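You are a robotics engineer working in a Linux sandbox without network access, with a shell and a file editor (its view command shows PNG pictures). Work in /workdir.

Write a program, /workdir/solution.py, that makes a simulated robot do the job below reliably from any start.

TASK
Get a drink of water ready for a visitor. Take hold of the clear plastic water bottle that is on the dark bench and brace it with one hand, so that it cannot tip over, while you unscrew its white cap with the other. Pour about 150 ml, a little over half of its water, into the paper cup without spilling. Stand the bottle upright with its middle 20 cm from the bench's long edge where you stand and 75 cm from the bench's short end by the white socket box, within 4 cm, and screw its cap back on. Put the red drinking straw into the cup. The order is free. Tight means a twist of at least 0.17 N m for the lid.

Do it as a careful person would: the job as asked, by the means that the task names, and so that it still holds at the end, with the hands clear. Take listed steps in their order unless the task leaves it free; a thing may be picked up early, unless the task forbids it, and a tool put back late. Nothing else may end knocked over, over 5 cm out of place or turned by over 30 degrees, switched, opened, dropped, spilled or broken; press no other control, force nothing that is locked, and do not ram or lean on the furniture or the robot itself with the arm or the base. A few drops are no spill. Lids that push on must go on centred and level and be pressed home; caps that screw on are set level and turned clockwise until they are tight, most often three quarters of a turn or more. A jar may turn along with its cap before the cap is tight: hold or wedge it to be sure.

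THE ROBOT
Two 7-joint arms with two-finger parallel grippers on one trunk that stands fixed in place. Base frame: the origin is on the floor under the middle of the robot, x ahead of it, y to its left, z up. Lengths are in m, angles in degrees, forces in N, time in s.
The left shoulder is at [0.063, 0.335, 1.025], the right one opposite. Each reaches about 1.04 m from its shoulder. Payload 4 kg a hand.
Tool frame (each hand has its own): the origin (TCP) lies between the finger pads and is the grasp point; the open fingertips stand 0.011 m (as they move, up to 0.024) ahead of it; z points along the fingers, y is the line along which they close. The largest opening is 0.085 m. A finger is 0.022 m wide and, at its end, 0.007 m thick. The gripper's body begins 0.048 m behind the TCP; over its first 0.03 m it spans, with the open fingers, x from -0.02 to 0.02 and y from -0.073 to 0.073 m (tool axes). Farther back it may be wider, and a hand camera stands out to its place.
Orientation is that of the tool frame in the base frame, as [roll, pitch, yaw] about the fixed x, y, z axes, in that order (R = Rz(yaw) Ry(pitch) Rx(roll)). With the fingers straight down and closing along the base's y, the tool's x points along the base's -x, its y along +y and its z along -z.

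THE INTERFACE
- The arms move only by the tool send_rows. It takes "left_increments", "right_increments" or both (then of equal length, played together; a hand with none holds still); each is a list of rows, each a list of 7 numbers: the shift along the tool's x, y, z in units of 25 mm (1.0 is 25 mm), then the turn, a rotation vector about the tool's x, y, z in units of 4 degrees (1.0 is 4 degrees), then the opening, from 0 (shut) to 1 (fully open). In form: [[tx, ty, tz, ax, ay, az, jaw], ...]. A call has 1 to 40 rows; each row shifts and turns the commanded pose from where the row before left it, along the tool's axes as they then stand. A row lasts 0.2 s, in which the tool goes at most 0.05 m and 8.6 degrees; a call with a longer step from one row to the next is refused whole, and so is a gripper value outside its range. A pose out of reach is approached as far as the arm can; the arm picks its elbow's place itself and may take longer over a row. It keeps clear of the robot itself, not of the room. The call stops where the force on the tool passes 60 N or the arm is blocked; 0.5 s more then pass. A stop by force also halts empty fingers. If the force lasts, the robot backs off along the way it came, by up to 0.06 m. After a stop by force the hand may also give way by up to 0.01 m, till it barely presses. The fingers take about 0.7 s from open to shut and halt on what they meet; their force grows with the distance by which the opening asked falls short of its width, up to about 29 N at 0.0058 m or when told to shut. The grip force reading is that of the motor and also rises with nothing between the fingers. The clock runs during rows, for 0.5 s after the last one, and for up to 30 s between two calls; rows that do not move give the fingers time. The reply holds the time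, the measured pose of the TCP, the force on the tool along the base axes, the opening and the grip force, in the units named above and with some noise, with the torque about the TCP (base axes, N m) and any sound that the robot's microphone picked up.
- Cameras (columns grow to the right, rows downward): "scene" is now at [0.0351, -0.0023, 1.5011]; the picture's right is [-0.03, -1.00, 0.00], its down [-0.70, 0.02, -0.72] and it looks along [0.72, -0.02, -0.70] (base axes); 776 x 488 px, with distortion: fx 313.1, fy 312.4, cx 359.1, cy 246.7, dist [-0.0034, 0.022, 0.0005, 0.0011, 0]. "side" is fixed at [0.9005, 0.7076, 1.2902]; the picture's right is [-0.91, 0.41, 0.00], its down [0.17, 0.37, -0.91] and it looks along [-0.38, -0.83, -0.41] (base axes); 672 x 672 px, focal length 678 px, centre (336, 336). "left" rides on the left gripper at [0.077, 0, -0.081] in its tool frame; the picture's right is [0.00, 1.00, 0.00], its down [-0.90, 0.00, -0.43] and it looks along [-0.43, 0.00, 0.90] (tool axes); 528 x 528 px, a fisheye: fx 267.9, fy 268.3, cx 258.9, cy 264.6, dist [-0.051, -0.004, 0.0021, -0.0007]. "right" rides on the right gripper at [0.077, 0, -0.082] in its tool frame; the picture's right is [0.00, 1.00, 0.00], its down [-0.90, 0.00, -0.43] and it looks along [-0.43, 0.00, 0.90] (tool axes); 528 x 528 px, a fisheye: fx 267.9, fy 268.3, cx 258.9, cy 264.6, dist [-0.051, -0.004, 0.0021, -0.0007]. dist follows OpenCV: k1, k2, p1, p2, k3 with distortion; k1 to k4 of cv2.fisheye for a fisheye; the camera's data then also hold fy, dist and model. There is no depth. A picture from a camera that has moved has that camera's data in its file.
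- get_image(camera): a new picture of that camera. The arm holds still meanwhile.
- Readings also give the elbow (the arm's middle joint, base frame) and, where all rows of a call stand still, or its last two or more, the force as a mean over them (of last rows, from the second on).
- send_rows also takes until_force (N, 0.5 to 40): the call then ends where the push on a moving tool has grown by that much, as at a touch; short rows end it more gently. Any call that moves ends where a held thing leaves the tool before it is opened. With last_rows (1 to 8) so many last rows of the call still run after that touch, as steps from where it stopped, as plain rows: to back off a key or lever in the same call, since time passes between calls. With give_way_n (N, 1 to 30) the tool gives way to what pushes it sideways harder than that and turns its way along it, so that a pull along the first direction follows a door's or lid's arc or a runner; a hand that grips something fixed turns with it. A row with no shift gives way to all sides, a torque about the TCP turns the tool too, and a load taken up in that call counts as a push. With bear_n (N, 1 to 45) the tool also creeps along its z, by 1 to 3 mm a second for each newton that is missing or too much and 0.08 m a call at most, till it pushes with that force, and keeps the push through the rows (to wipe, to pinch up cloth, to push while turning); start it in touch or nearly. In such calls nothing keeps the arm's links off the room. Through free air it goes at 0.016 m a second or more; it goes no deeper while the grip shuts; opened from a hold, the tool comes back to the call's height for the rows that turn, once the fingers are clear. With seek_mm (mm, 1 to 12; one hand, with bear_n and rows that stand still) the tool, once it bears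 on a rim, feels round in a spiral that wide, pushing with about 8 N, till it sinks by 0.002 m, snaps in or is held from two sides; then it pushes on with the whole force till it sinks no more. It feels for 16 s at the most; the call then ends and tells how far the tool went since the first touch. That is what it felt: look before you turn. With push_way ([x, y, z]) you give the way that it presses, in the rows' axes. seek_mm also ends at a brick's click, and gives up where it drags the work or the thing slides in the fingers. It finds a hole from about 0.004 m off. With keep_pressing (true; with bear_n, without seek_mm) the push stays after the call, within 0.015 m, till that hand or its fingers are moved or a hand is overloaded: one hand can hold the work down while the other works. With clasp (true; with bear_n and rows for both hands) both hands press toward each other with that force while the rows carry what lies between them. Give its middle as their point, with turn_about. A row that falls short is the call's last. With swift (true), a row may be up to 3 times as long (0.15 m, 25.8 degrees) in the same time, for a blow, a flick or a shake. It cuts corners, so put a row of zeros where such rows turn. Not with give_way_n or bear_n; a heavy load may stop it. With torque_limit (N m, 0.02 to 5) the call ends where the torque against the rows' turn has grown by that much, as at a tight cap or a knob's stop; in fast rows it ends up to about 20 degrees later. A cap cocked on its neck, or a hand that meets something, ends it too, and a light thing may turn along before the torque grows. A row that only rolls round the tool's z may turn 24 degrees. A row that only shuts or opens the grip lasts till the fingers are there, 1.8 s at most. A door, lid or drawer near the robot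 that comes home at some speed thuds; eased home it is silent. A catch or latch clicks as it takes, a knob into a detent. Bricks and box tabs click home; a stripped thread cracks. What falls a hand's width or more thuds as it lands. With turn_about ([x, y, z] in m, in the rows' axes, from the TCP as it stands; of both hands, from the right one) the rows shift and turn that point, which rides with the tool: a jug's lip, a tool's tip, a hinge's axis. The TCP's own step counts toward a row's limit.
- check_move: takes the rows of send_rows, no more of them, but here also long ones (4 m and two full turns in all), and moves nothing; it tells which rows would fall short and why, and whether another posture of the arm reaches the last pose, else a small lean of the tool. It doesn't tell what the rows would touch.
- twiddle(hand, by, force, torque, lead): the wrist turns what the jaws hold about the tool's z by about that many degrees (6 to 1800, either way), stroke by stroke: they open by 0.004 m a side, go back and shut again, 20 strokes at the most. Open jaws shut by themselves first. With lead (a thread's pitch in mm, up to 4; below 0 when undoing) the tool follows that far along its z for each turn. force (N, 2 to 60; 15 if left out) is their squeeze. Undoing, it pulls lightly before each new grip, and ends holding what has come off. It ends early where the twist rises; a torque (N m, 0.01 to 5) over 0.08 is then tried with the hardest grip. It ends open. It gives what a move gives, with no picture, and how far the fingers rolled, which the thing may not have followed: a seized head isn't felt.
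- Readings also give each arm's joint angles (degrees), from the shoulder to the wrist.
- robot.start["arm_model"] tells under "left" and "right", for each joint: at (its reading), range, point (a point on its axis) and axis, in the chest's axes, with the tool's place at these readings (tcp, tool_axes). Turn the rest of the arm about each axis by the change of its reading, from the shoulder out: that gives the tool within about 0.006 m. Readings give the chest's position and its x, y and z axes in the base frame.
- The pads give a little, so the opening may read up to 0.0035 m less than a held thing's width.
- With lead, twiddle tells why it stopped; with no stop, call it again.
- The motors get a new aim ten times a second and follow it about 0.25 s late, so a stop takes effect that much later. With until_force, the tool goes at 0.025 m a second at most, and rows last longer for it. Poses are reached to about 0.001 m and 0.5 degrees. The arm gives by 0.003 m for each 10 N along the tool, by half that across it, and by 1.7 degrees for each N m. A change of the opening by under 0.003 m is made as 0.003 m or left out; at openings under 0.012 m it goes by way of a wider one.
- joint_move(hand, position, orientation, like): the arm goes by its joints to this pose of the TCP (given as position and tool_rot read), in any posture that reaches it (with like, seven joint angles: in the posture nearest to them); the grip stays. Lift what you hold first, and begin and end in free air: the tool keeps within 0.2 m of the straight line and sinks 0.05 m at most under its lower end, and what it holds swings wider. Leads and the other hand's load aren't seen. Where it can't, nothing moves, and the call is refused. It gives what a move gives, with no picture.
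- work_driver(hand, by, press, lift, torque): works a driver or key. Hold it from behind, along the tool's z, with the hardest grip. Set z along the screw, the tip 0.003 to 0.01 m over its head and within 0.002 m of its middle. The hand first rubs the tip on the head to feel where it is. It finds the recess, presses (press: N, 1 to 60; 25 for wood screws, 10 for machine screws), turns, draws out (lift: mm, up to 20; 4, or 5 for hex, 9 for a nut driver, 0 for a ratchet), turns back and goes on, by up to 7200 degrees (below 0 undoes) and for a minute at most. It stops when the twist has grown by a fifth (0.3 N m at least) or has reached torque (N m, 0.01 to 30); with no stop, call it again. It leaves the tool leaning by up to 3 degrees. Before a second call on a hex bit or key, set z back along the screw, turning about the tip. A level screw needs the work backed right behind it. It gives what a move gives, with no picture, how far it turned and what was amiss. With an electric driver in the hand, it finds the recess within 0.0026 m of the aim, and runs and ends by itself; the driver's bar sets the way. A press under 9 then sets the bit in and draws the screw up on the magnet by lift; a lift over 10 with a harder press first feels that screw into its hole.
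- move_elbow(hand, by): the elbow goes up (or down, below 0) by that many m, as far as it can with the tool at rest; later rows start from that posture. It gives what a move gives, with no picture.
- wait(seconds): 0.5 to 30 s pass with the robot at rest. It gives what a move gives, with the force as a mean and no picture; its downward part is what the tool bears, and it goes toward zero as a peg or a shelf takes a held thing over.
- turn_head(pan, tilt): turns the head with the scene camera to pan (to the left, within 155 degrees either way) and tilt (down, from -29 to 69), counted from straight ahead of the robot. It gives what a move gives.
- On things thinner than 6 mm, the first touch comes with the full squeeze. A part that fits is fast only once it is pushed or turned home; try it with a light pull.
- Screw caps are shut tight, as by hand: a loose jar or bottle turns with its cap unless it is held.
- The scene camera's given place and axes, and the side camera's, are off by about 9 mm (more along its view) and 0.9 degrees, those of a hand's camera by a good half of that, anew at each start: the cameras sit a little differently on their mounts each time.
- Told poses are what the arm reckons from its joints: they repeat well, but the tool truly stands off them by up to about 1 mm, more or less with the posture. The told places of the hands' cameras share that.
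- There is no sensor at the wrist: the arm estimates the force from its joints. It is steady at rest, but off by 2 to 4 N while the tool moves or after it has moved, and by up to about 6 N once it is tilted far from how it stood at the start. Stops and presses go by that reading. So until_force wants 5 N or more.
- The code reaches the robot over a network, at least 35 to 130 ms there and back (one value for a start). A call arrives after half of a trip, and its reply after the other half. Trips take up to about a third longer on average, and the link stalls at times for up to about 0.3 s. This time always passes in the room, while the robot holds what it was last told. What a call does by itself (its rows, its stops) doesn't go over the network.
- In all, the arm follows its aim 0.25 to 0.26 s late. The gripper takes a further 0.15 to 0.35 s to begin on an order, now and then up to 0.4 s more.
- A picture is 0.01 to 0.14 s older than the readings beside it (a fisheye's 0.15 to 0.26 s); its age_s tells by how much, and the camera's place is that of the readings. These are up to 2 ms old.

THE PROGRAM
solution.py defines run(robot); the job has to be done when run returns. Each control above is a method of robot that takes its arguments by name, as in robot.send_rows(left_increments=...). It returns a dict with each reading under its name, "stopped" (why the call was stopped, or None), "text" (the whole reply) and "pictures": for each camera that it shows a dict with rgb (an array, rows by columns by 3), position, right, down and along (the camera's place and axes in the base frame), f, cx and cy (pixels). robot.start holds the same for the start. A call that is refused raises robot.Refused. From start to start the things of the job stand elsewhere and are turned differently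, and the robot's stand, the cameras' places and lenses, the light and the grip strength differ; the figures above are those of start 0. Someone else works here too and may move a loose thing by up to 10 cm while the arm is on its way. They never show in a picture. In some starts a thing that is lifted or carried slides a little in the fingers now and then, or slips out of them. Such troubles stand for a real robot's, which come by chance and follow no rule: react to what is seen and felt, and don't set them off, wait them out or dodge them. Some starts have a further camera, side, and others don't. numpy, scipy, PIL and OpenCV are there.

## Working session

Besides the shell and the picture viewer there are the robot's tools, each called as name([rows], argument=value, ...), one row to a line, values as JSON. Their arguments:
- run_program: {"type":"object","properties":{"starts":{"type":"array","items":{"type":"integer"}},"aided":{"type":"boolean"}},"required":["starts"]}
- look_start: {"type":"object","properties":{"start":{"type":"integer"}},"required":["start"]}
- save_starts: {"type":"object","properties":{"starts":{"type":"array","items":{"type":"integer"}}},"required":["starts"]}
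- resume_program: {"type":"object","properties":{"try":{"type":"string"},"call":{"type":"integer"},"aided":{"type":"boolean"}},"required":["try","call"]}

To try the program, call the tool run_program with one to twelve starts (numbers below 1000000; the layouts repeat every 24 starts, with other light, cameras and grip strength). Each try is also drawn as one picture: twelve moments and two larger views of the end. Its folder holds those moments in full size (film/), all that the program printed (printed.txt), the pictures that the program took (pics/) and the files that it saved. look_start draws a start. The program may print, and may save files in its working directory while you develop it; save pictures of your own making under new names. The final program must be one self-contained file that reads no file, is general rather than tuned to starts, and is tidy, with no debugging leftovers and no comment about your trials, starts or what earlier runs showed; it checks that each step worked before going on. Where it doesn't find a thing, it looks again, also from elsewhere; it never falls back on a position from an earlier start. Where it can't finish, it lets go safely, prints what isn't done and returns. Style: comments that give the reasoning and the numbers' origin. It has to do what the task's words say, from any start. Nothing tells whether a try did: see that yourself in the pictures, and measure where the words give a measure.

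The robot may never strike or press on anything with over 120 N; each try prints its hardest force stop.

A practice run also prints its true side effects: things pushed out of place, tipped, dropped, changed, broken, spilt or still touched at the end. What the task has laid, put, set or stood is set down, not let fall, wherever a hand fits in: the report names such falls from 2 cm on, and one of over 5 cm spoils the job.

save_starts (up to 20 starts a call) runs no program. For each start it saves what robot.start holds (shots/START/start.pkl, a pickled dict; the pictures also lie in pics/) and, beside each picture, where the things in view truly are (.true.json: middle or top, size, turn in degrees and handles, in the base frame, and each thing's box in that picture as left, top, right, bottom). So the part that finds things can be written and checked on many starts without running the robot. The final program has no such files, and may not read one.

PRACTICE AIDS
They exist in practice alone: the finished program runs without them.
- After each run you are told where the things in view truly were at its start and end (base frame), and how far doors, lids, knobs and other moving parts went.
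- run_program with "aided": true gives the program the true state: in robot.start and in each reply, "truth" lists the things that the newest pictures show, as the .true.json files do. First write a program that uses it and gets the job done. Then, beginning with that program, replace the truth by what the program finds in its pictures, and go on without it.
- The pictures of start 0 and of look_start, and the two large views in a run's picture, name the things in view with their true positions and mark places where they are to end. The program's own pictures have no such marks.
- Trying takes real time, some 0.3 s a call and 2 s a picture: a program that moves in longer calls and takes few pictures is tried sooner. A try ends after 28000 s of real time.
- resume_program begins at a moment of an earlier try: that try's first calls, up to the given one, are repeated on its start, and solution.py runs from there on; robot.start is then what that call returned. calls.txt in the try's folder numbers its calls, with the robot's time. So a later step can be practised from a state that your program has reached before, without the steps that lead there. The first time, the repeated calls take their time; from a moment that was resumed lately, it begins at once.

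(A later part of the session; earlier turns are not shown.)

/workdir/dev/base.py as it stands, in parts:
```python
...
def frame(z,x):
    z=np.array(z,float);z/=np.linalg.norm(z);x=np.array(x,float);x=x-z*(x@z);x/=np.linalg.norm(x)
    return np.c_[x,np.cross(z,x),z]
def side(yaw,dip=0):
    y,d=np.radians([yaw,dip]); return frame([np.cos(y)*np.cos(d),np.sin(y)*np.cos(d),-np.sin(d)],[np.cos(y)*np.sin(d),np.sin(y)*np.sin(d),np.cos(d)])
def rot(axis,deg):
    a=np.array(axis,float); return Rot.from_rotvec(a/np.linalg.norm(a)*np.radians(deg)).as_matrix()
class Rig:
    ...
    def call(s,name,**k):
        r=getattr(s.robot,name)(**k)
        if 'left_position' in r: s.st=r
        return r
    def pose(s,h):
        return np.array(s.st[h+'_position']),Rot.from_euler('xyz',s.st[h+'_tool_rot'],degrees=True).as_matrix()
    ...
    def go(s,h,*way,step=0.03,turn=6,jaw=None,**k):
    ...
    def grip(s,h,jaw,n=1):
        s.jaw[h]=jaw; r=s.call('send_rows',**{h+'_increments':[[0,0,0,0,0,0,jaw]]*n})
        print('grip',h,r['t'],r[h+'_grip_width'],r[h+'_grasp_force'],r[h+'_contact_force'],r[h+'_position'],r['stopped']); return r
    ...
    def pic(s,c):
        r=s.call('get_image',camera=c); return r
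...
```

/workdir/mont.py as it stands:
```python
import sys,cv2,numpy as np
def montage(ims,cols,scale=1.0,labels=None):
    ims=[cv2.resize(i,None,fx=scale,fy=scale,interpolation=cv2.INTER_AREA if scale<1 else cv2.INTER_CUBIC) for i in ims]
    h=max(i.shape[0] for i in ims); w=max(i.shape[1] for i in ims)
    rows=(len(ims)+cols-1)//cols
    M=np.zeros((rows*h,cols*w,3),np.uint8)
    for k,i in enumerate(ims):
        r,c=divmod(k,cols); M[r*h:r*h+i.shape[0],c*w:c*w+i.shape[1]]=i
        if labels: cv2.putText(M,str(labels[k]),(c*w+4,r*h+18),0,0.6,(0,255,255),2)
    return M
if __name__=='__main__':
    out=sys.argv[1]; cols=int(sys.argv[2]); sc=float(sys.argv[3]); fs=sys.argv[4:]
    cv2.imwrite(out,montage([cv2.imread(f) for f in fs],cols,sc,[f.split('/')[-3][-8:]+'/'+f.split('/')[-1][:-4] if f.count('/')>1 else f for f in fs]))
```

View /workdir/v/a.png

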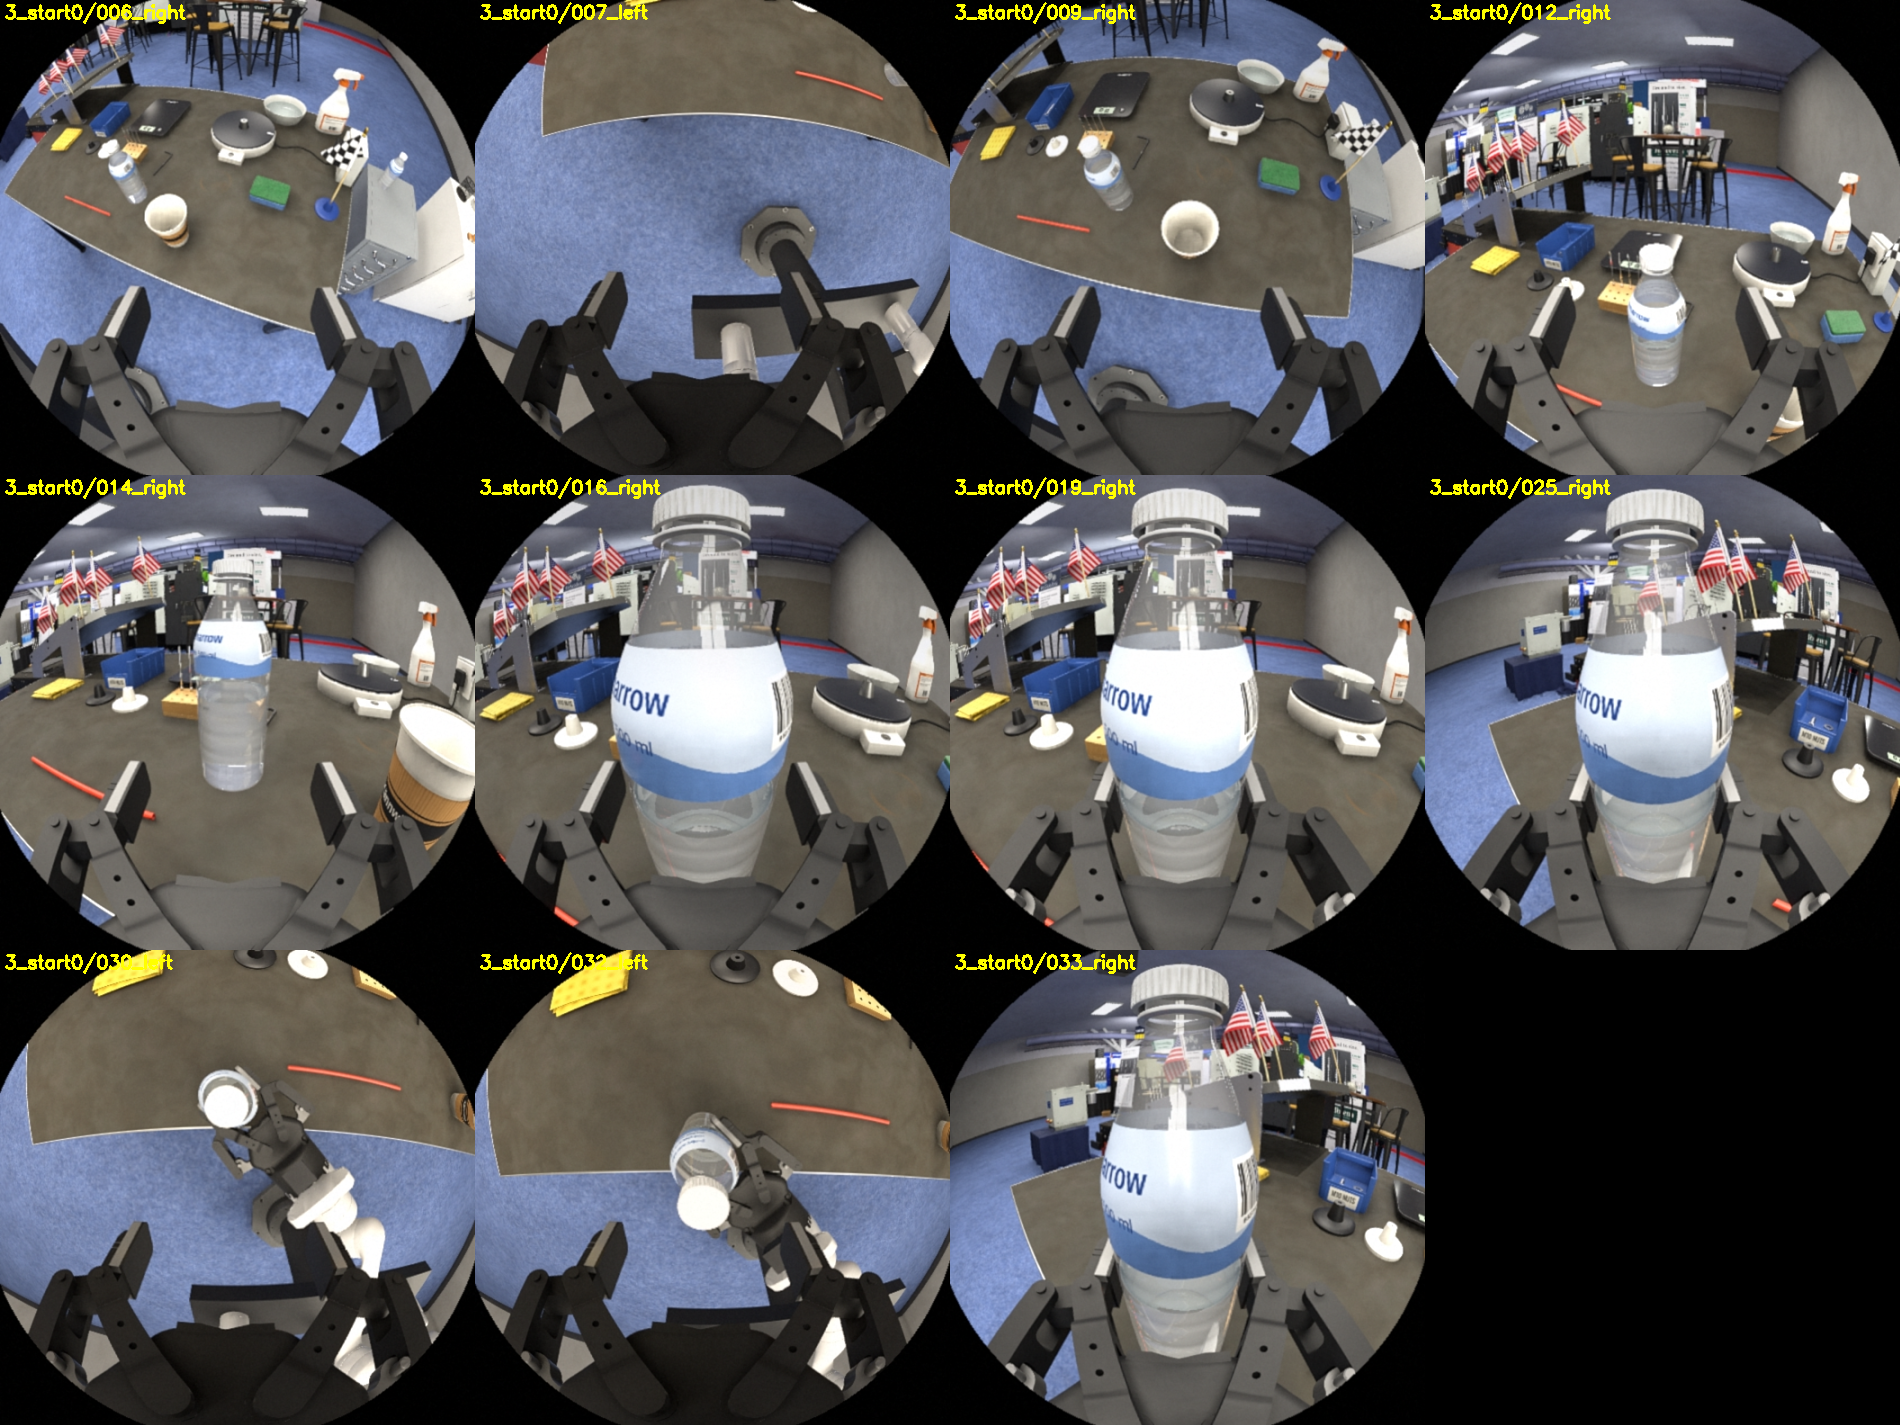

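View /workdir/v/b.png

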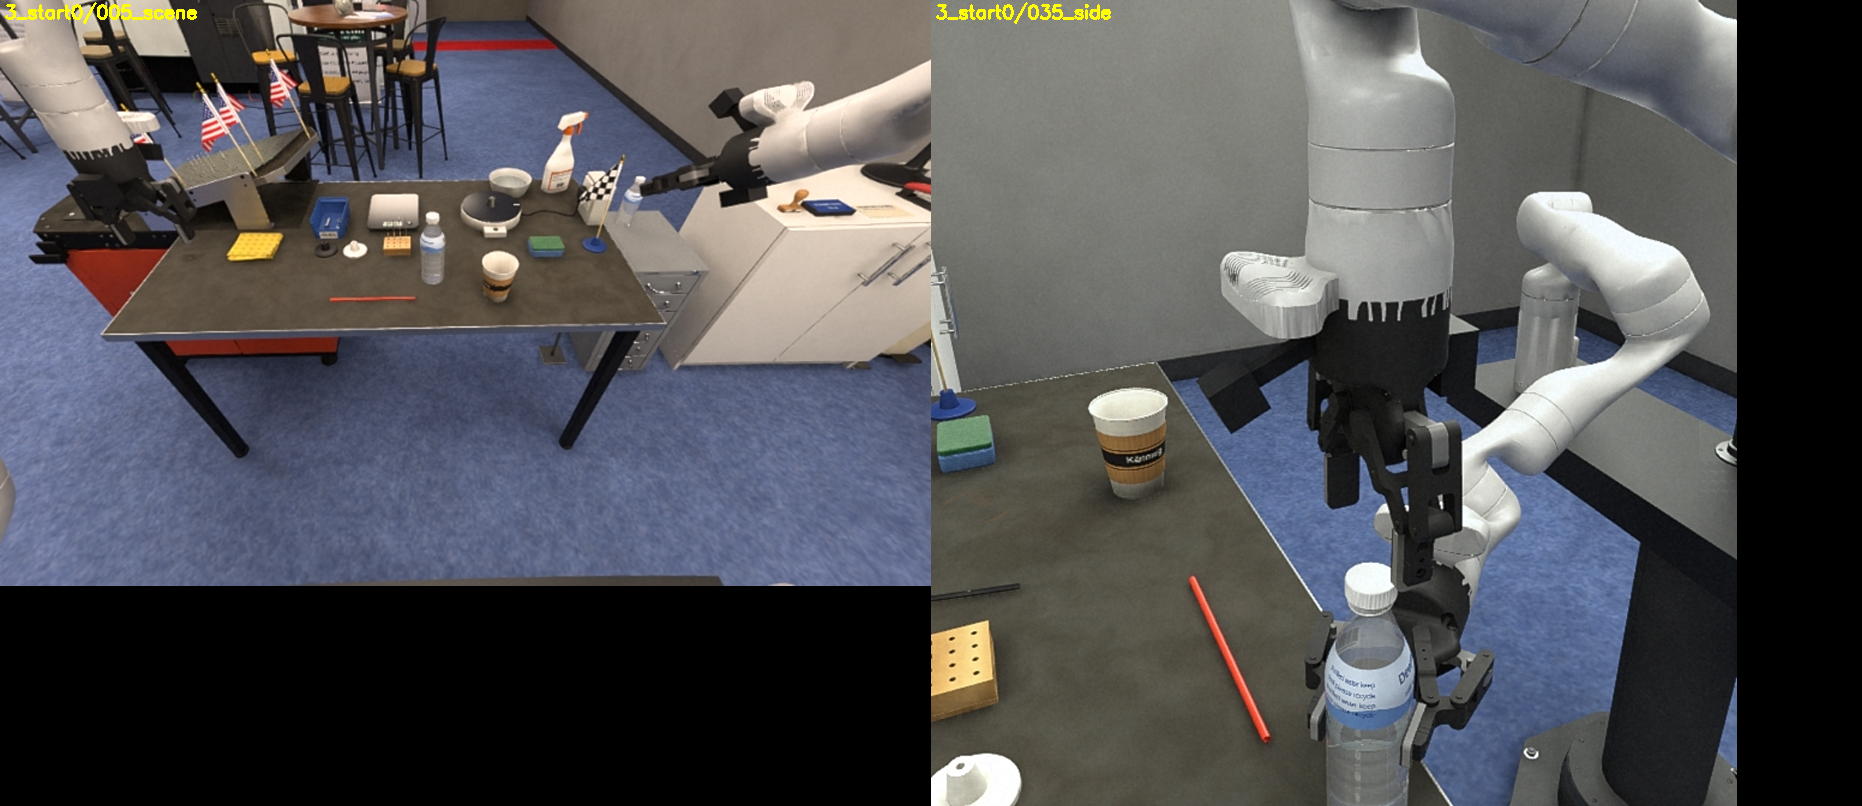

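```bash
cd /workdir && cat > dev/e2.py <<'E'
def brief(r,names=('lid','water bottle','paper cup','drinking straw')):
    for t in r.get('truth',[]):
        if t['name'] in names or 'water' in t['name']: print('   T',t)
def txt(r):
    print('  |'.join(l for l in r['text'].split('\n') if not l.startswith(('chest','head','left_elbow','right_elbow'))))
def run(robot):
    g=Rig(robot); g.jaw['right']=0.0
    D=frame([0,0,-1],[1,0,0])
    g.go('left',([0.717,0.34,1.004],D),step=0.01,jaw=0.6)
    r=g.pic('left'); brief(r); g.pic('right')
    g.grip('left',0.0)
    r=g.pic('left'); brief(r); g.pic('right')
    for i in range(4):
        r=g.call('twiddle',hand='left',by=-360,force=20,torque=1.0,lead=-3); txt(r)
        r=g.pic('left'); brief(r); g.pic('right')
        if g.st['left_grip_width']<0.033: break
    g.jaw['left']=0
    p,R=g.pose('left')
    g.go('left',(p+[0,0,0.02],None),step=0.005)
    r=g.pic('left'); brief(r); g.pic('right'); g.pic('side')
E
cat dev/base.py dev/e2.py > solution.py
```

```text
(no output)
```

resume_program(try="003_start0", call=25, aided=true)

```text
start 0: the program ran to its end; ended at 71 s after 13 calls; force stops 0; side effects: water broken; water is still touched; water/cap is still touched; picture: runs/004_start0/film.png
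truly, at the start (base frame, m): water bottle middle [0.845, -0.024, 0.89], turned -137.0 degrees; paper cup middle [0.771, -0.191, 0.846], turned -167.0 degrees; demo bench top [1.04, 0.09, 0.79], turned -90.0 degrees; drinking straw middle [0.76, 0.137, 0.793], turned 0.0 degrees
truly, at the end (base frame, m): water bottle middle [0.717, 0.342, 0.891], turned -111.0 degrees; paper cup middle [0.771, -0.191, 0.846], turned -167.0 degrees; demo bench top [1.04, 0.09, 0.79], turned -90.0 degrees; drinking straw middle [0.76, 0.137, 0.793], turned 0.0 degrees; lid middle [0.715, 0.342, 1.016], turned -131.0 degrees; flag desk stand middle [0.98, 0.3, 0.806], turned -90.0 degrees; flag desk stand middle [0.975, 0.21, 0.806], turned -90.0 degrees; folded cleaning cloth middle [1.0, 0.52, 0.8], turned -90.0 degrees; pin block middle [0.98, 0.08, 0.803], turned -90.0 degrees; nut middle [1.095, 0.278, 0.798], turned 0.0 degrees; bolt middle [1.115, 0.315, 0.803], turned 0.0 degrees; parts bin middle [1.115, 0.3, 0.822], turned -90.0 degrees; washer middle [1.14, 0.278, 0.795], turned 0.0 degrees
truly, parts that move: turntable plate turns from 0 (shut) to 360 (open) degrees: 0 at the start, 0 to 0 on the way, 0 at the end
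ze': [0.064, 0.064, 0.201], 'yaw': -111.0, 'tilt': 0, 'foot_top_z': [0.79, 0.991]}
   T {'name': 'paper cup', 'centre': [0.771, -0.191, 0.846], 'size': [0.09, 0.088, 0.112], 'yaw': -167.0, 'tilt': 0, 'foot_top_z': [0.79, 0.902]}
   T {'name': 'drinking straw', 'centre': [0.76, 0.137, 0.793], 'size': [0.007, 0.007, 0.225], 'yaw': 0.0, 'tilt': 90, 'foot_top_z': [0.79, 0.797]}
   T {'name': 'lid', 'centre': [0.717, 0.34, 0.989], 'size': [0.032, 0.032, 0.012], 'yaw': -111.0, 'tilt': 0, 'foot_top_z': [0.983, 0.995]}
t: 69.3  |left_position: [0.7166, 0.3419, 1.0114]  |left_tool_rot: [180.0, 0.4, 160.0]  |left_contact_force: [-1.1, -0.3, 0.5]  |left_ft_torque: [-0.08, -0.3, -0.08]  |left_grip_width: 0.0315  |left_grasp_force: 28.4  |left_joint angles: [3.1, 55.3, 21.6, 25.1, -18.2, 100.7, -154.1]  |right_position: [0.716, 0.3401, 0.8772]  |right_tool_rot: [52.6, -89.7, 172.6]  |right_contact_force: [0.8, 0.9, 0.7]  |right_ft_torque: [-0.02, 0.1, 0.1]  |right_grip_width: 0.0475  |right_grasp_force: 23.9  |right_joint angles: [67.4, 89.0, 56.8, 59.3, -17.2, -41.4, -45.0]  |heard: crack  |fingers rolled: -340.0  |strokes: 3  |stopped: it has come off its thread and is still held
   T {'name': 'water bottle', 'centre': [0.717, 0.342, 0.891], 'size': [0.064, 0.064, 0.201], 'yaw': -111.0, 'tilt': 0, 'foot_top_z': [0.79, 0.991]}
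   T {'name': 'paper cup', 'centre': [0.771, -0.191, 0.846], 'size': [0.09, 0.088, 0.112], 'yaw': -167.0, 'tilt': 0, 'foot_top_z': [0.79, 0.902]}
   T {'name': 'drinking straw', 'centre': [0.76, 0.137, 0.793], 'size': [0.007, 0.007, 0.225], 'yaw': 0.0, 'tilt': 90, 'foot_top_z': [0.79, 0.797]}
   T {'name': 'lid', 'centre': [0.716, 0.342, 0.996], 'size': [0.032, 0.032, 0.012], 'yaw': -131.0, 'tilt': 0, 'foot_top_z': [0.99, 1.002]}
go left t 71.0 [0.7157 0.3426 1.0311] err [-0.9  0.7 -0.3] None q [1.9, 56.5, 21.4, 18.4, -18.7, 105.9, -155.2] F [-0.4, 0.7, -0.2] w 0.0315 29.4
   T {'name': 'water bottle', 'centre': [0.717, 0.342, 0.891], 'size': [0.064, 0.064, 0.201], 'yaw': -111.0, 'tilt': 0, 'foot_top_z': [0.79, 0.991]}
   T {'name': 'paper cup', 'centre': [0.771, -0.191, 0.846], 'size': [0.09, 0.088, 0.112], 'yaw': -167.0, 'tilt': 0, 'foot_top_z': [0.79, 0.902]}
   T {'name': 'drinking straw', 'centre': [0.76, 0.137, 0.793], 'size': [0.007, 0.007, 0.225], 'yaw': 0.0, 'tilt': 90, 'foot_top_z': [0.79, 0.797]}
   T {'name': 'lid', 'centre': [0.715, 0.342, 1.016], 'size': [0.032, 0.032, 0.012], 'yaw': -131.0, 'tilt': 0, 'foot_top_z': [1.01, 1.022]}
```

```bash
cd /workdir; cat runs/004_start0/calls.txt; ls runs/004_start0/pics;  grep -v "   T" runs/004_start0/printed.txt | cut -c1-300; python3 mont.py v/a.png 4 0.9 $(ls runs/004_start0/pics/*.png | grep -v 000_)
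```

```text
1 7.7 s joint_move
2 13.0 s joint_move
3 13.0 s get_image
4 13.1 s get_image
5 13.1 s get_image
6 15.3 s send_rows
7 15.3 s get_image
8 19.6 s send_rows
9 19.6 s get_image
10 21.9 s send_rows
11 22.0 s get_image
12 23.9 s send_rows
13 23.9 s get_image
14 25.6 s send_rows
15 25.6 s get_image
16 27.2 s wait
17 28.3 s send_rows
18 29.9 s wait
19 34.4 s send_rows
20 34.5 s get_image
21 36.4 s send_rows
22 38.0 s wait
23 39.7 s send_rows
24 39.8 s get_image
25 40.9 s send_rows
26 42.0 s send_rows
27 42.1 s get_image
28 42.1 s get_image
29 44.0 s send_rows
30 44.0 s get_image
31 44.1 s get_image
32 69.3 s twiddle
33 69.3 s get_image
34 69.4 s get_image
35 71.0 s send_rows
36 71.0 s get_image
37 71.1 s get_image
38 71.1 s get_image
034_left.json
034_left.png
035_right.json
035_right.png
037_left.json
037_left.png
038_right.json
038_right.png
041_left.json
041_left.png
042_right.json
042_right.png
044_left.json
044_left.png
045_right.json
045_right.png
046_side.json
046_side.png
go left t 42.0 [0.7173 0.3402 1.0033] err [ 0.3  0.2 -0.7] [ 0.0004 -0.5    -0.1   ] q [-0.9, 54.7, 0.5, 27.0, -0.4, 97.7, 1.2] F [-0.9, -0.2, 1.0] w 0.0512 0.1
grip left 44.0 0.0312 29.1 [-1.2, 1.4, 0.4] [0.7175, 0.3402, 1.0034] None
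t: 69.3  |left_position: [0.7166, 0.3419, 1.0114]  |left_tool_rot: [180.0, 0.4, 160.0]  |left_contact_force: [-1.1, -0.3, 0.5]  |left_ft_torque: [-0.08, -0.3, -0.08]  |left_grip_width: 0.0315  |left_grasp_force: 28.4  |left_joint angles: [3.1, 55.3, 21.6, 25.1, -18.2, 100.7, -154.1]  |right_position
go left t 71.0 [0.7157 0.3426 1.0311] err [-0.9  0.7 -0.3] None q [1.9, 56.5, 21.4, 18.4, -18.7, 105.9, -155.2] F [-0.4, 0.7, -0.2] w 0.0315 29.4
```

View /workdir/v/a.png

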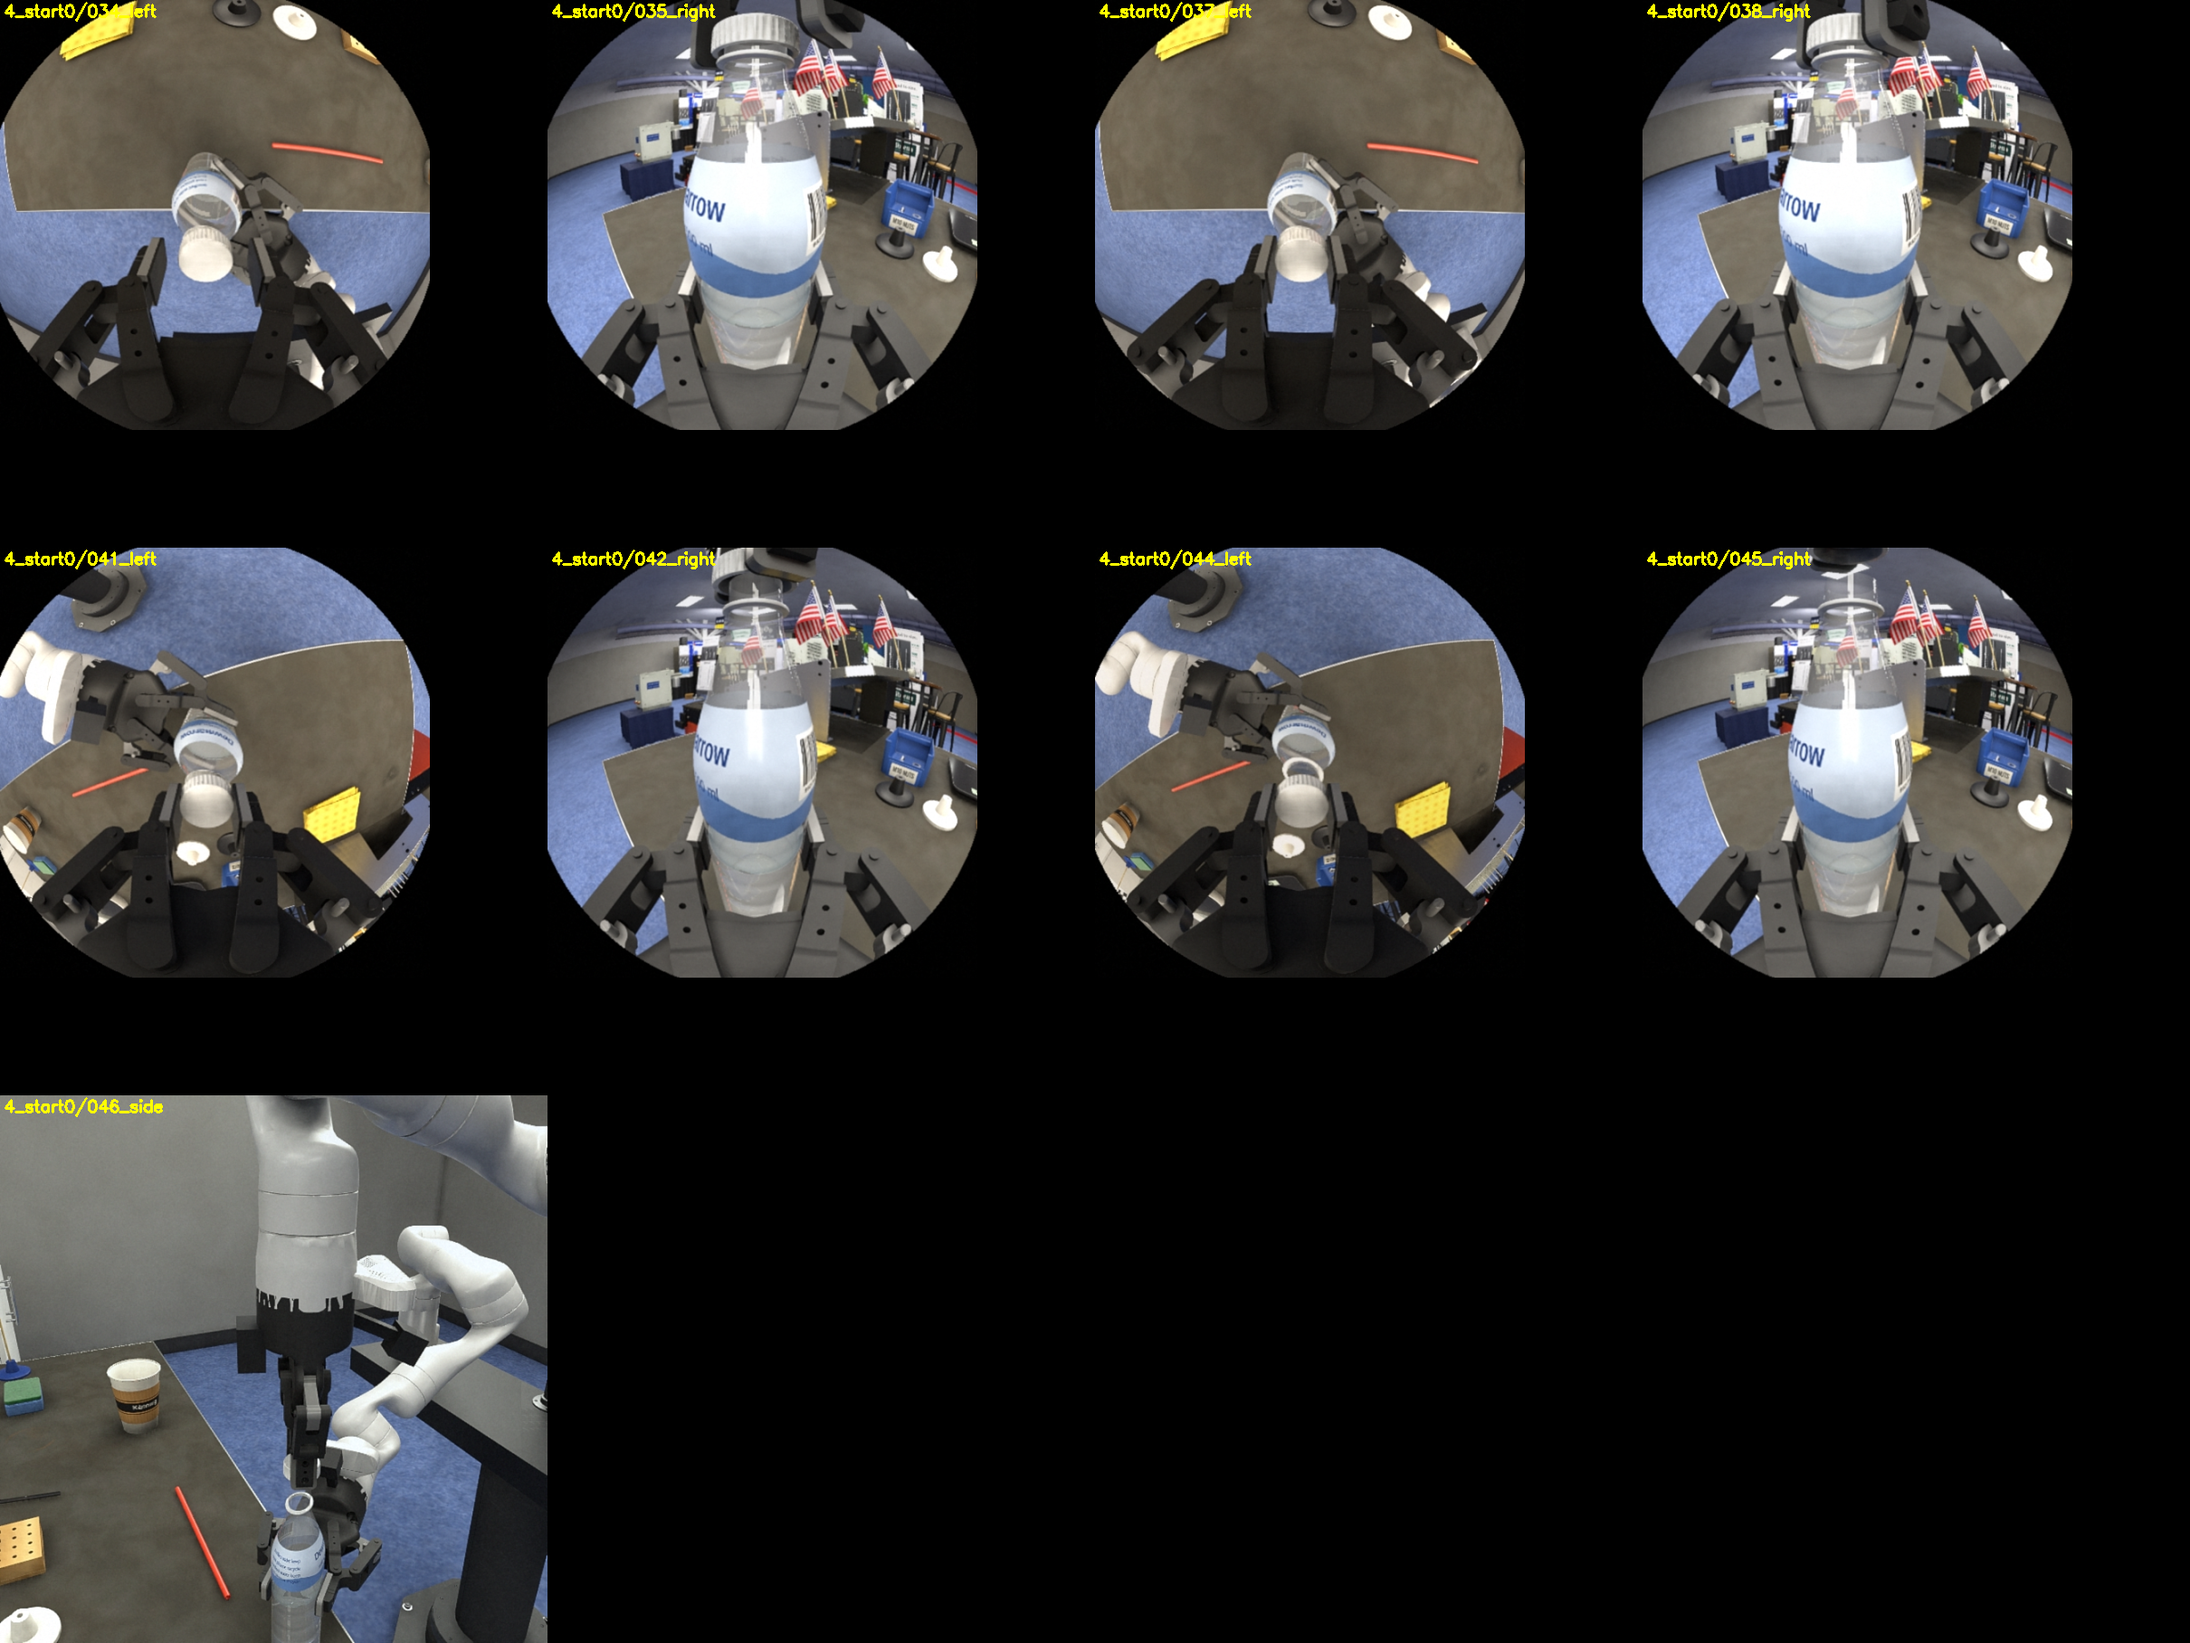

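```bash
cd /workdir && cat >> dev/base.py <<'E'
def brief(r,names=('lid','water bottle')):
    for t in r.get('truth',[]):
        if t['name'] in names or (t['name']!='water bottle' and 'water' in t['name']): print('   T',{k:v for k,v in t.items() if k not in('size','box')})
def txt(r):
    print(' |'.join(l for l in r['text'].split('\n') if not l.startswith(('chest','head','left_elbow','right_elbow','left_joint','right_joint'))))
E
cat > dev/e2.py <<'E'
def run(robot):
    g=Rig(robot); g.jaw['right']=0.0
    D=frame([0,0,-1],[1,0,0])
    for w in (0.072,0.066,0.063,0.060,0.057,0.054,0.072,0.058):
        print(w,end=' ');g.grip('right',w/0.085)
        r=g.call('wait',seconds=0.5); print('   ',r['right_grip_width'],r['right_grasp_force'])
    g.go('left',([0.717,0.34,1.004],D),step=0.01,jaw=0.6)
    g.grip('left',0.0)
    for i in range(4):
        r=g.call('twiddle',hand='left',by=-720,force=20,torque=1.0,lead=-3); txt(r)
        r=g.pic('right'); brief(r)
        if g.st['left_grip_width']<0.033: break
    g.jaw['left']=0
    p,R=g.pose('left')
    g.go('left',(p+[0,0,0.02],None),step=0.005)
    r=g.pic('left'); brief(r)
E
cat dev/base.py dev/e2.py > solution.py
```

```text
(no output)
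```

resume_program(try="003_start0", call=25, aided=true)

```text
start 0: the program ran to its end; ended at 90 s after 22 calls; force stops 0; side effects: water is still touched; water/cap is still touched; picture: runs/005_start0/film.png
truly, at the start (base frame, m): water bottle middle [0.845, -0.024, 0.89], turned -137.0 degrees; paper cup middle [0.771, -0.191, 0.846], turned -167.0 degrees; demo bench top [1.04, 0.09, 0.79], turned -90.0 degrees; drinking straw middle [0.76, 0.137, 0.793], turned 0.0 degrees
truly, at the end (base frame, m): water bottle middle [0.715, 0.339, 0.891], turned -97.0 degrees; paper cup middle [0.771, -0.191, 0.846], turned -167.0 degrees; demo bench top [1.04, 0.09, 0.79], turned -90.0 degrees; drinking straw middle [0.76, 0.137, 0.793], turned 0.0 degrees; lid middle [0.715, 0.339, 1.016], turned -131.0 degrees; flag desk stand middle [0.98, 0.3, 0.806], turned -90.0 degrees; flag desk stand middle [0.975, 0.21, 0.806], turned -90.0 degrees; folded cleaning cloth middle [1.0, 0.52, 0.8], turned -90.0 degrees; pin block middle [0.98, 0.08, 0.803], turned -90.0 degrees; bolt middle [1.115, 0.315, 0.803], turned 0.0 degrees; parts bin middle [1.115, 0.3, 0.822], turned -90.0 degrees; washer middle [1.14, 0.278, 0.795], turned 0.0 degrees
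0.072 grip right 42.5 0.0725 0.0 [0.9, 0.5, 2.6] [0.7163, 0.3397, 0.877] None
    0.0725 0.0
0.066 grip right 44.6 0.0665 0.1 [0.9, 0.4, 2.6] [0.7163, 0.3397, 0.8774] None
    0.0665 0.1
0.063 grip right 46.9 0.0635 0.1 [0.9, 0.4, 2.7] [0.7163, 0.3397, 0.8773] None
    0.0635 0.0
0.06 grip right 49.2 0.0605 4.2 [0.9, 0.0, 3.0] [0.7163, 0.3396, 0.8774] None
    0.0605 3.5
0.057 grip right 52.0 0.0587 6.6 [1.1, 0.2, 2.9] [0.7163, 0.3396, 0.8775] None
    0.0587 6.1
0.054 grip right 54.6 0.0568 12.6 [1.1, 0.3, 2.8] [0.7163, 0.3396, 0.8776] None
    0.0568 12.3
0.072 grip right 56.8 0.0727 0.0 [1.1, 0.2, 2.8] [0.7162, 0.3396, 0.8776] None
    0.0727 0.1
0.058 grip right 59.0 0.0595 4.9 [0.8, 0.0, 3.0] [0.7162, 0.3396, 0.8777] None
    0.0595 4.9
go left t 61.2 [0.7172 0.3395 1.0043] err [ 0.2 -0.5  0.3] [ 0.  -0.4 -0. ] q [-0.8, 54.9, 0.5, 26.6, -0.4, 98.2, 1.1] F [-1.1, -0.9, -0.2] w 0.0512 0.1
grip left 63.1 0.0315 28.8 [-0.9, 1.7, 1.1] [0.7171, 0.34, 1.0043] None
t: 88.3 |left_position: [0.7145, 0.3393, 1.0124] |left_tool_rot: [-180.0, 0.1, 159.9] |left_contact_force: [-0.6, -0.4, 0.3] |left_ft_torque: [0.03, -0.39, 0.01] |left_grip_width: 0.0315 |left_grasp_force: 28.5 |right_position: [0.716, 0.3391, 0.8775] |right_tool_rot: [66.3, -89.8, 159.0] |right_contact_force: [2.4, -0.1, 1.4] |right_ft_torque: [-0.06, 0.11, 0.13] |right_grip_width: 0.0592 |right_grasp_force: 5.6 |fingers rolled: -340.0 |strokes: 3 |stopped: it has come off its thread and is still held
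   T {'name': 'water bottle', 'centre': [0.716, 0.339, 0.891], 'yaw': -97.0, 'tilt': 0, 'foot_top_z': [0.79, 0.991]}
   T {'name': 'lid', 'centre': [0.715, 0.338, 0.997], 'yaw': -131.0, 'tilt': 1, 'foot_top_z': [0.99, 1.003]}
go left t 89.9 [0.7141 0.3398 1.0322] err [-0.4  0.5 -0.2] None q [2.3, 56.4, 21.5, 18.6, -18.6, 106.0, -155.3] F [-1.2, -0.2, -0.9] w 0.0315 28.6
   T {'name': 'water bottle', 'centre': [0.715, 0.339, 0.891], 'yaw': -97.0, 'tilt': 0, 'foot_top_z': [0.79, 0.991]}
   T {'name': 'lid', 'centre': [0.715, 0.339, 1.016], 'yaw': -131.0, 'tilt': 1, 'foot_top_z': [1.01, 1.023]}
```

```bash
cd /workdir; cat runs/005_start0/printed.txt | head -20
```

```text
0.072 grip right 42.5 0.0725 0.0 [0.9, 0.5, 2.6] [0.7163, 0.3397, 0.877] None
    0.0725 0.0
0.066 grip right 44.6 0.0665 0.1 [0.9, 0.4, 2.6] [0.7163, 0.3397, 0.8774] None
    0.0665 0.1
0.063 grip right 46.9 0.0635 0.1 [0.9, 0.4, 2.7] [0.7163, 0.3397, 0.8773] None
    0.0635 0.0
0.06 grip right 49.2 0.0605 4.2 [0.9, 0.0, 3.0] [0.7163, 0.3396, 0.8774] None
    0.0605 3.5
0.057 grip right 52.0 0.0587 6.6 [1.1, 0.2, 2.9] [0.7163, 0.3396, 0.8775] None
    0.0587 6.1
0.054 grip right 54.6 0.0568 12.6 [1.1, 0.3, 2.8] [0.7163, 0.3396, 0.8776] None
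    0.0568 12.3
0.072 grip right 56.8 0.0727 0.0 [1.1, 0.2, 2.8] [0.7162, 0.3396, 0.8776] None
    0.0727 0.1
0.058 grip right 59.0 0.0595 4.9 [0.8, 0.0, 3.0] [0.7162, 0.3396, 0.8777] None
    0.0595 4.9
go left t 61.2 [0.7172 0.3395 1.0043] err [ 0.2 -0.5  0.3] [ 0.  -0.4 -0. ] q [-0.8, 54.9, 0.5, 26.6, -0.4, 98.2, 1.1] F [-1.1, -0.9, -0.2] w 0.0512 0.1
grip left 63.1 0.0315 28.8 [-0.9, 1.7, 1.1] [0.7171, 0.34, 1.0043] None
t: 88.3 |left_position: [0.7145, 0.3393, 1.0124] |left_tool_rot: [-180.0, 0.1, 159.9] |left_contact_force: [-0.6, -0.4, 0.3] |left_ft_torque: [0.03, -0.39, 0.01] |left_grip_width: 0.0315 |left_grasp_force: 28.5 |right_position: [0.716, 0.3391, 0.8775] |right_tool_rot: [66.3, -89.8, 159.0] |right_contact_force: [2.4, -0.1, 1.4] |right_ft_torque: [-0.06, 0.11, 0.13] |right_grip_width: 0.0592 |right_grasp_force: 5.6 |fingers rolled: -340.0 |strokes: 3 |stopped: it has come off its thread and is still held
   T {'name': 'water bottle', 'centre': [0.716, 0.339, 0.891], 'yaw': -97.0, 'tilt': 0, 'foot_top_z': [0.79, 0.991]}
```

```bash
cd /workdir && cat > dev/e3.py <<'E'
def run(robot):
    g=Rig(robot); g.jaw['right']=0.058/0.085; g.jaw['left']=0
    D=frame([0,0,-1],[1,0,0])
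    p,R=g.pose('left')
    g.go('left',(p+[-0.05,0,0.01],None),([0.55,0.4,1.15],R),step=0.02)
    g.grip('right',0.054/0.085)
    p,R=g.pose('right'); H=0.991-p[2]
    g.go('right',(p+[0,0,0.03],None),step=0.01)
    r=g.call('move_elbow',hand='right',by=0.3); txt(r); print(r['right_joint angles'],r['right_elbow'])
    c=np.array([0.771,-0.191,0.902])
    R0=side(5)
    def pose(th,h,back=0.015):
        R=R0@rot([0,0,1],th)       # tips toward the right
        lip=c+[0,0,h]-R0[:,1]*back
        return lip-R@np.array([H,0.0125,0]),R
    p1,_=pose(0,0.12,0.07)
    g.go('right',(p1,R0),step=0.02)
    g.go('left',([0.55,0.2,1.25],D),step=0.03)
    g.go('left',([0.62,-0.17,1.16],frame([0.45,-0.2,-1],[1,-0.6,0])),step=0.03)
    g.pic('left')
    g.go('right',pose(30,0.07,0.05),pose(55,0.035,0.025),pose(70,0.025),turn=3,step=0.01)
    g.pic('left'); g.pic('right')
    for th in range(74,92,2):
        r=g.go('right',pose(th,0.02),turn=0.5)
        if 'heard' in r: print(r['heard'])
        g.pic('right')
        r=g.call('wait',seconds=3); print(th,r['right_mean force'],r['right_ft_torque'],r.get('heard'))
        r=g.pic('left'); brief(r,('water bottle','paper cup'))
    g.pic('side');g.pic('scene')
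    g.go('right',pose(70,0.025),pose(55,0.035,0.025),pose(30,0.07,0.05),pose(0,0.12,0.07),turn=3,step=0.01)
    r=g.pic('left'); print(r['truth']); g.pic('right')
E
cat dev/base.py dev/e3.py > solution.py; tail -3 runs/005_start0/calls.txt
```

```text
45 88.3 s get_image
46 89.9 s send_rows
47 89.9 s get_image
```

resume_program(try="005_start0", call=46, aided=true)

```text
start 0: the program ran to its end; ended at 173 s after 52 calls; force stops 0; side effects: water is still touched; water/cap is still touched; paper cup is still touched; picture: runs/006_start0/film.png
truly, at the start (base frame, m): water bottle middle [0.845, -0.024, 0.89], turned -137.0 degrees; paper cup middle [0.771, -0.191, 0.846], turned -167.0 degrees; demo bench top [1.04, 0.09, 0.79], turned -90.0 degrees; drinking straw middle [0.76, 0.137, 0.793], turned 0.0 degrees
truly, at the end (base frame, m): water bottle middle [0.761, -0.109, 0.916], turned -129.0 degrees; paper cup middle [0.774, -0.199, 0.846], turned -161.0 degrees; demo bench top [1.04, 0.09, 0.79], turned -90.0 degrees; drinking straw middle [0.76, 0.137, 0.793], turned 0.0 degrees; lid middle [0.619, -0.143, 1.15], turned 48.0 degrees; hex key middle [0.97, -0.03, 0.792], turned -10.0 degrees; locating pin middle [0.998, 0.053, 0.845], turned -90.0 degrees; pin block middle [0.98, 0.08, 0.803], turned -90.0 degrees; locating pin middle [0.998, 0.071, 0.845], turned -90.0 degrees; locating pin middle [0.998, 0.089, 0.845], turned -90.0 degrees; button middle [1.047, -0.23, 0.811], slid to -0.0 (shut 0.0, open 0.002); locating pin middle [0.998, 0.107, 0.845], turned -90.0 degrees; sponge middle [0.96, -0.37, 0.806]; kitchen scale tare button middle [1.094, 0.045, 0.809], slid to -0.0 (shut 0.0, open 0.002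); flag desk stand middle [0.975, 0.21, 0.806], turned -90.0 degrees; display turntable middle [1.146, -0.23, 0.808], turned -90.0 degrees
truly, parts that move: turntable plate turns from 0 (shut) to 360 (open) degrees: 0 at the start, 0 to 0 on the way, 0 at the end; button slides from 0 (shut) to 2 (open) mm: -0 at the start, -0 to -0 on the way, -0 at the end; kitchen scale tare button slides from 0 (shut) to 2 (open) mm: -0 at the start, -0 to -0 on the way, -0 at the end
39 0.    ] [-0.3     0.2176 -0.3357] q [38.2, 64.1, 18.2, 105.6, -24.9, -72.5, -10.3] F [2.3, 2.1, -3.8] w 0.0565 8.3
[{'name': 'water bottle', 'centre': [0.761, -0.109, 0.916], 'size': [0.064, 0.064, 0.201], 'yaw': -129.0, 'tilt': 1, 'foot_top_z': [0.814, 1.017]}, {'name': 'paper cup', 'centre': [0.774, -0.199, 0.846], 'size': [0.09, 0.088, 0.112], 'yaw': -161.0, 'tilt': 0, 'foot_top_z': [0.79, 0.902]}, {'name': 'demo bench', 'top': [1.04, 0.09, 0.79], 'size': [1.36, 0.74], 'yaw': -90.0}, {'name': 'drinking straw', 'centre': [0.76, 0.137, 0.793], 'size': [0.007, 0.007, 0.225], 'yaw': 0.0, 'tilt': 90, 'foot_top_z': [0.79, 0.797]}, {'name': 'lid', 'centre': [0.619, -0.143, 1.15], 'size': [0.032, 0.032, 0.012], 'yaw': 48.0, 'tilt': 25, 'foot_top_z': [1.135, 1.164]}, {'name': 'hex key', 'centre': [0.97, -0.03, 0.792], 'size': [0.095, 0.036, 0.005], 'yaw': -10.0, 'tilt': 0, 'foot_top_z': [0.79, 0.795], 'handles': [[0.958, -0.043, 0.792]]}, {'name': 'locating pin', 'centre': [0.998, 0.053, 0.845], 'size': [0.005, 0.005, 0.097], 'yaw': -90.0, 'tilt': 0, 'foot_top_z': [0.796, 0.893]}, {'name': 'pin block', 'centre': [0.98, 0.08, 0.803], 'size': [0.08, 0.06, 0.026], 'yaw': -90.0, 'tilt': 0, 'foot_top_z': [0.79, 0.816]}, {'name': 'locating pin', 'centre': [0.998, 0.071, 0.845], 'size': [0.005, 0.005, 0.097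], 'yaw': -90.0, 'tilt': 0, 'foot_top_z': [0.796, 0.893]}, {'name': 'locating pin', 'centre': [0.998, 0.089, 0.845], 'size': [0.005, 0.005, 0.097], 'yaw': -90.0, 'tilt': 0, 'foot_top_z': [0.796, 0.893]}, {'name': 'button', 'centre': [1.047, -0.23, 0.811], 'handles': [[1.047, -0.23, 0.813]], 'moves': 'slides', 'axis': [0.0, 0.0, -1.0], 'now': -0.0, 'shut_open': [0.0, 0.002]}, {'name': 'locating pin', 'centre': [0.998, 0.107, 0.845], 'size': [0.005, 0.005, 0.097], 'yaw': -90.0, 'tilt': 0, 'foot_top_z': [0.796, 0.893]}, {'name': 'sponge', 'centre': [0.96, -0.37, 0.806], 'corners': [[0.99, -0.415, 0.793], [0.99, -0.325, 0.793], [0.93, -0.325, 0.793], [0.93, -0.415, 0.819]], 'top_z': 0.822}, {'name': 'kitchen scale tare button', 'centre': [1.094, 0.045, 0.809], 'handles': [[1.094, 0.045, 0.811]], 'moves': 'slides', 'axis': [0.0, 0.0, -1.0], 'now': -0.0, 'shut_open': [0.0, 0.002]}, {'name': 'flag desk stand', 'centre': [0.975, 0.21, 0.806], 'size': [0.072, 0.072, 0.032], 'yaw': -90.0, 'tilt': 0, 'foot_top_z': [0.79, 0.822]}, {'name': 'display turntable', 'centre': [1.146, -0.23, 0.808], 'size': [0.2, 0.228, 0.036], 'yaw': -90.0, 'tilt': 0, 'foot_top_z': [0.79, 0.826]}]
```

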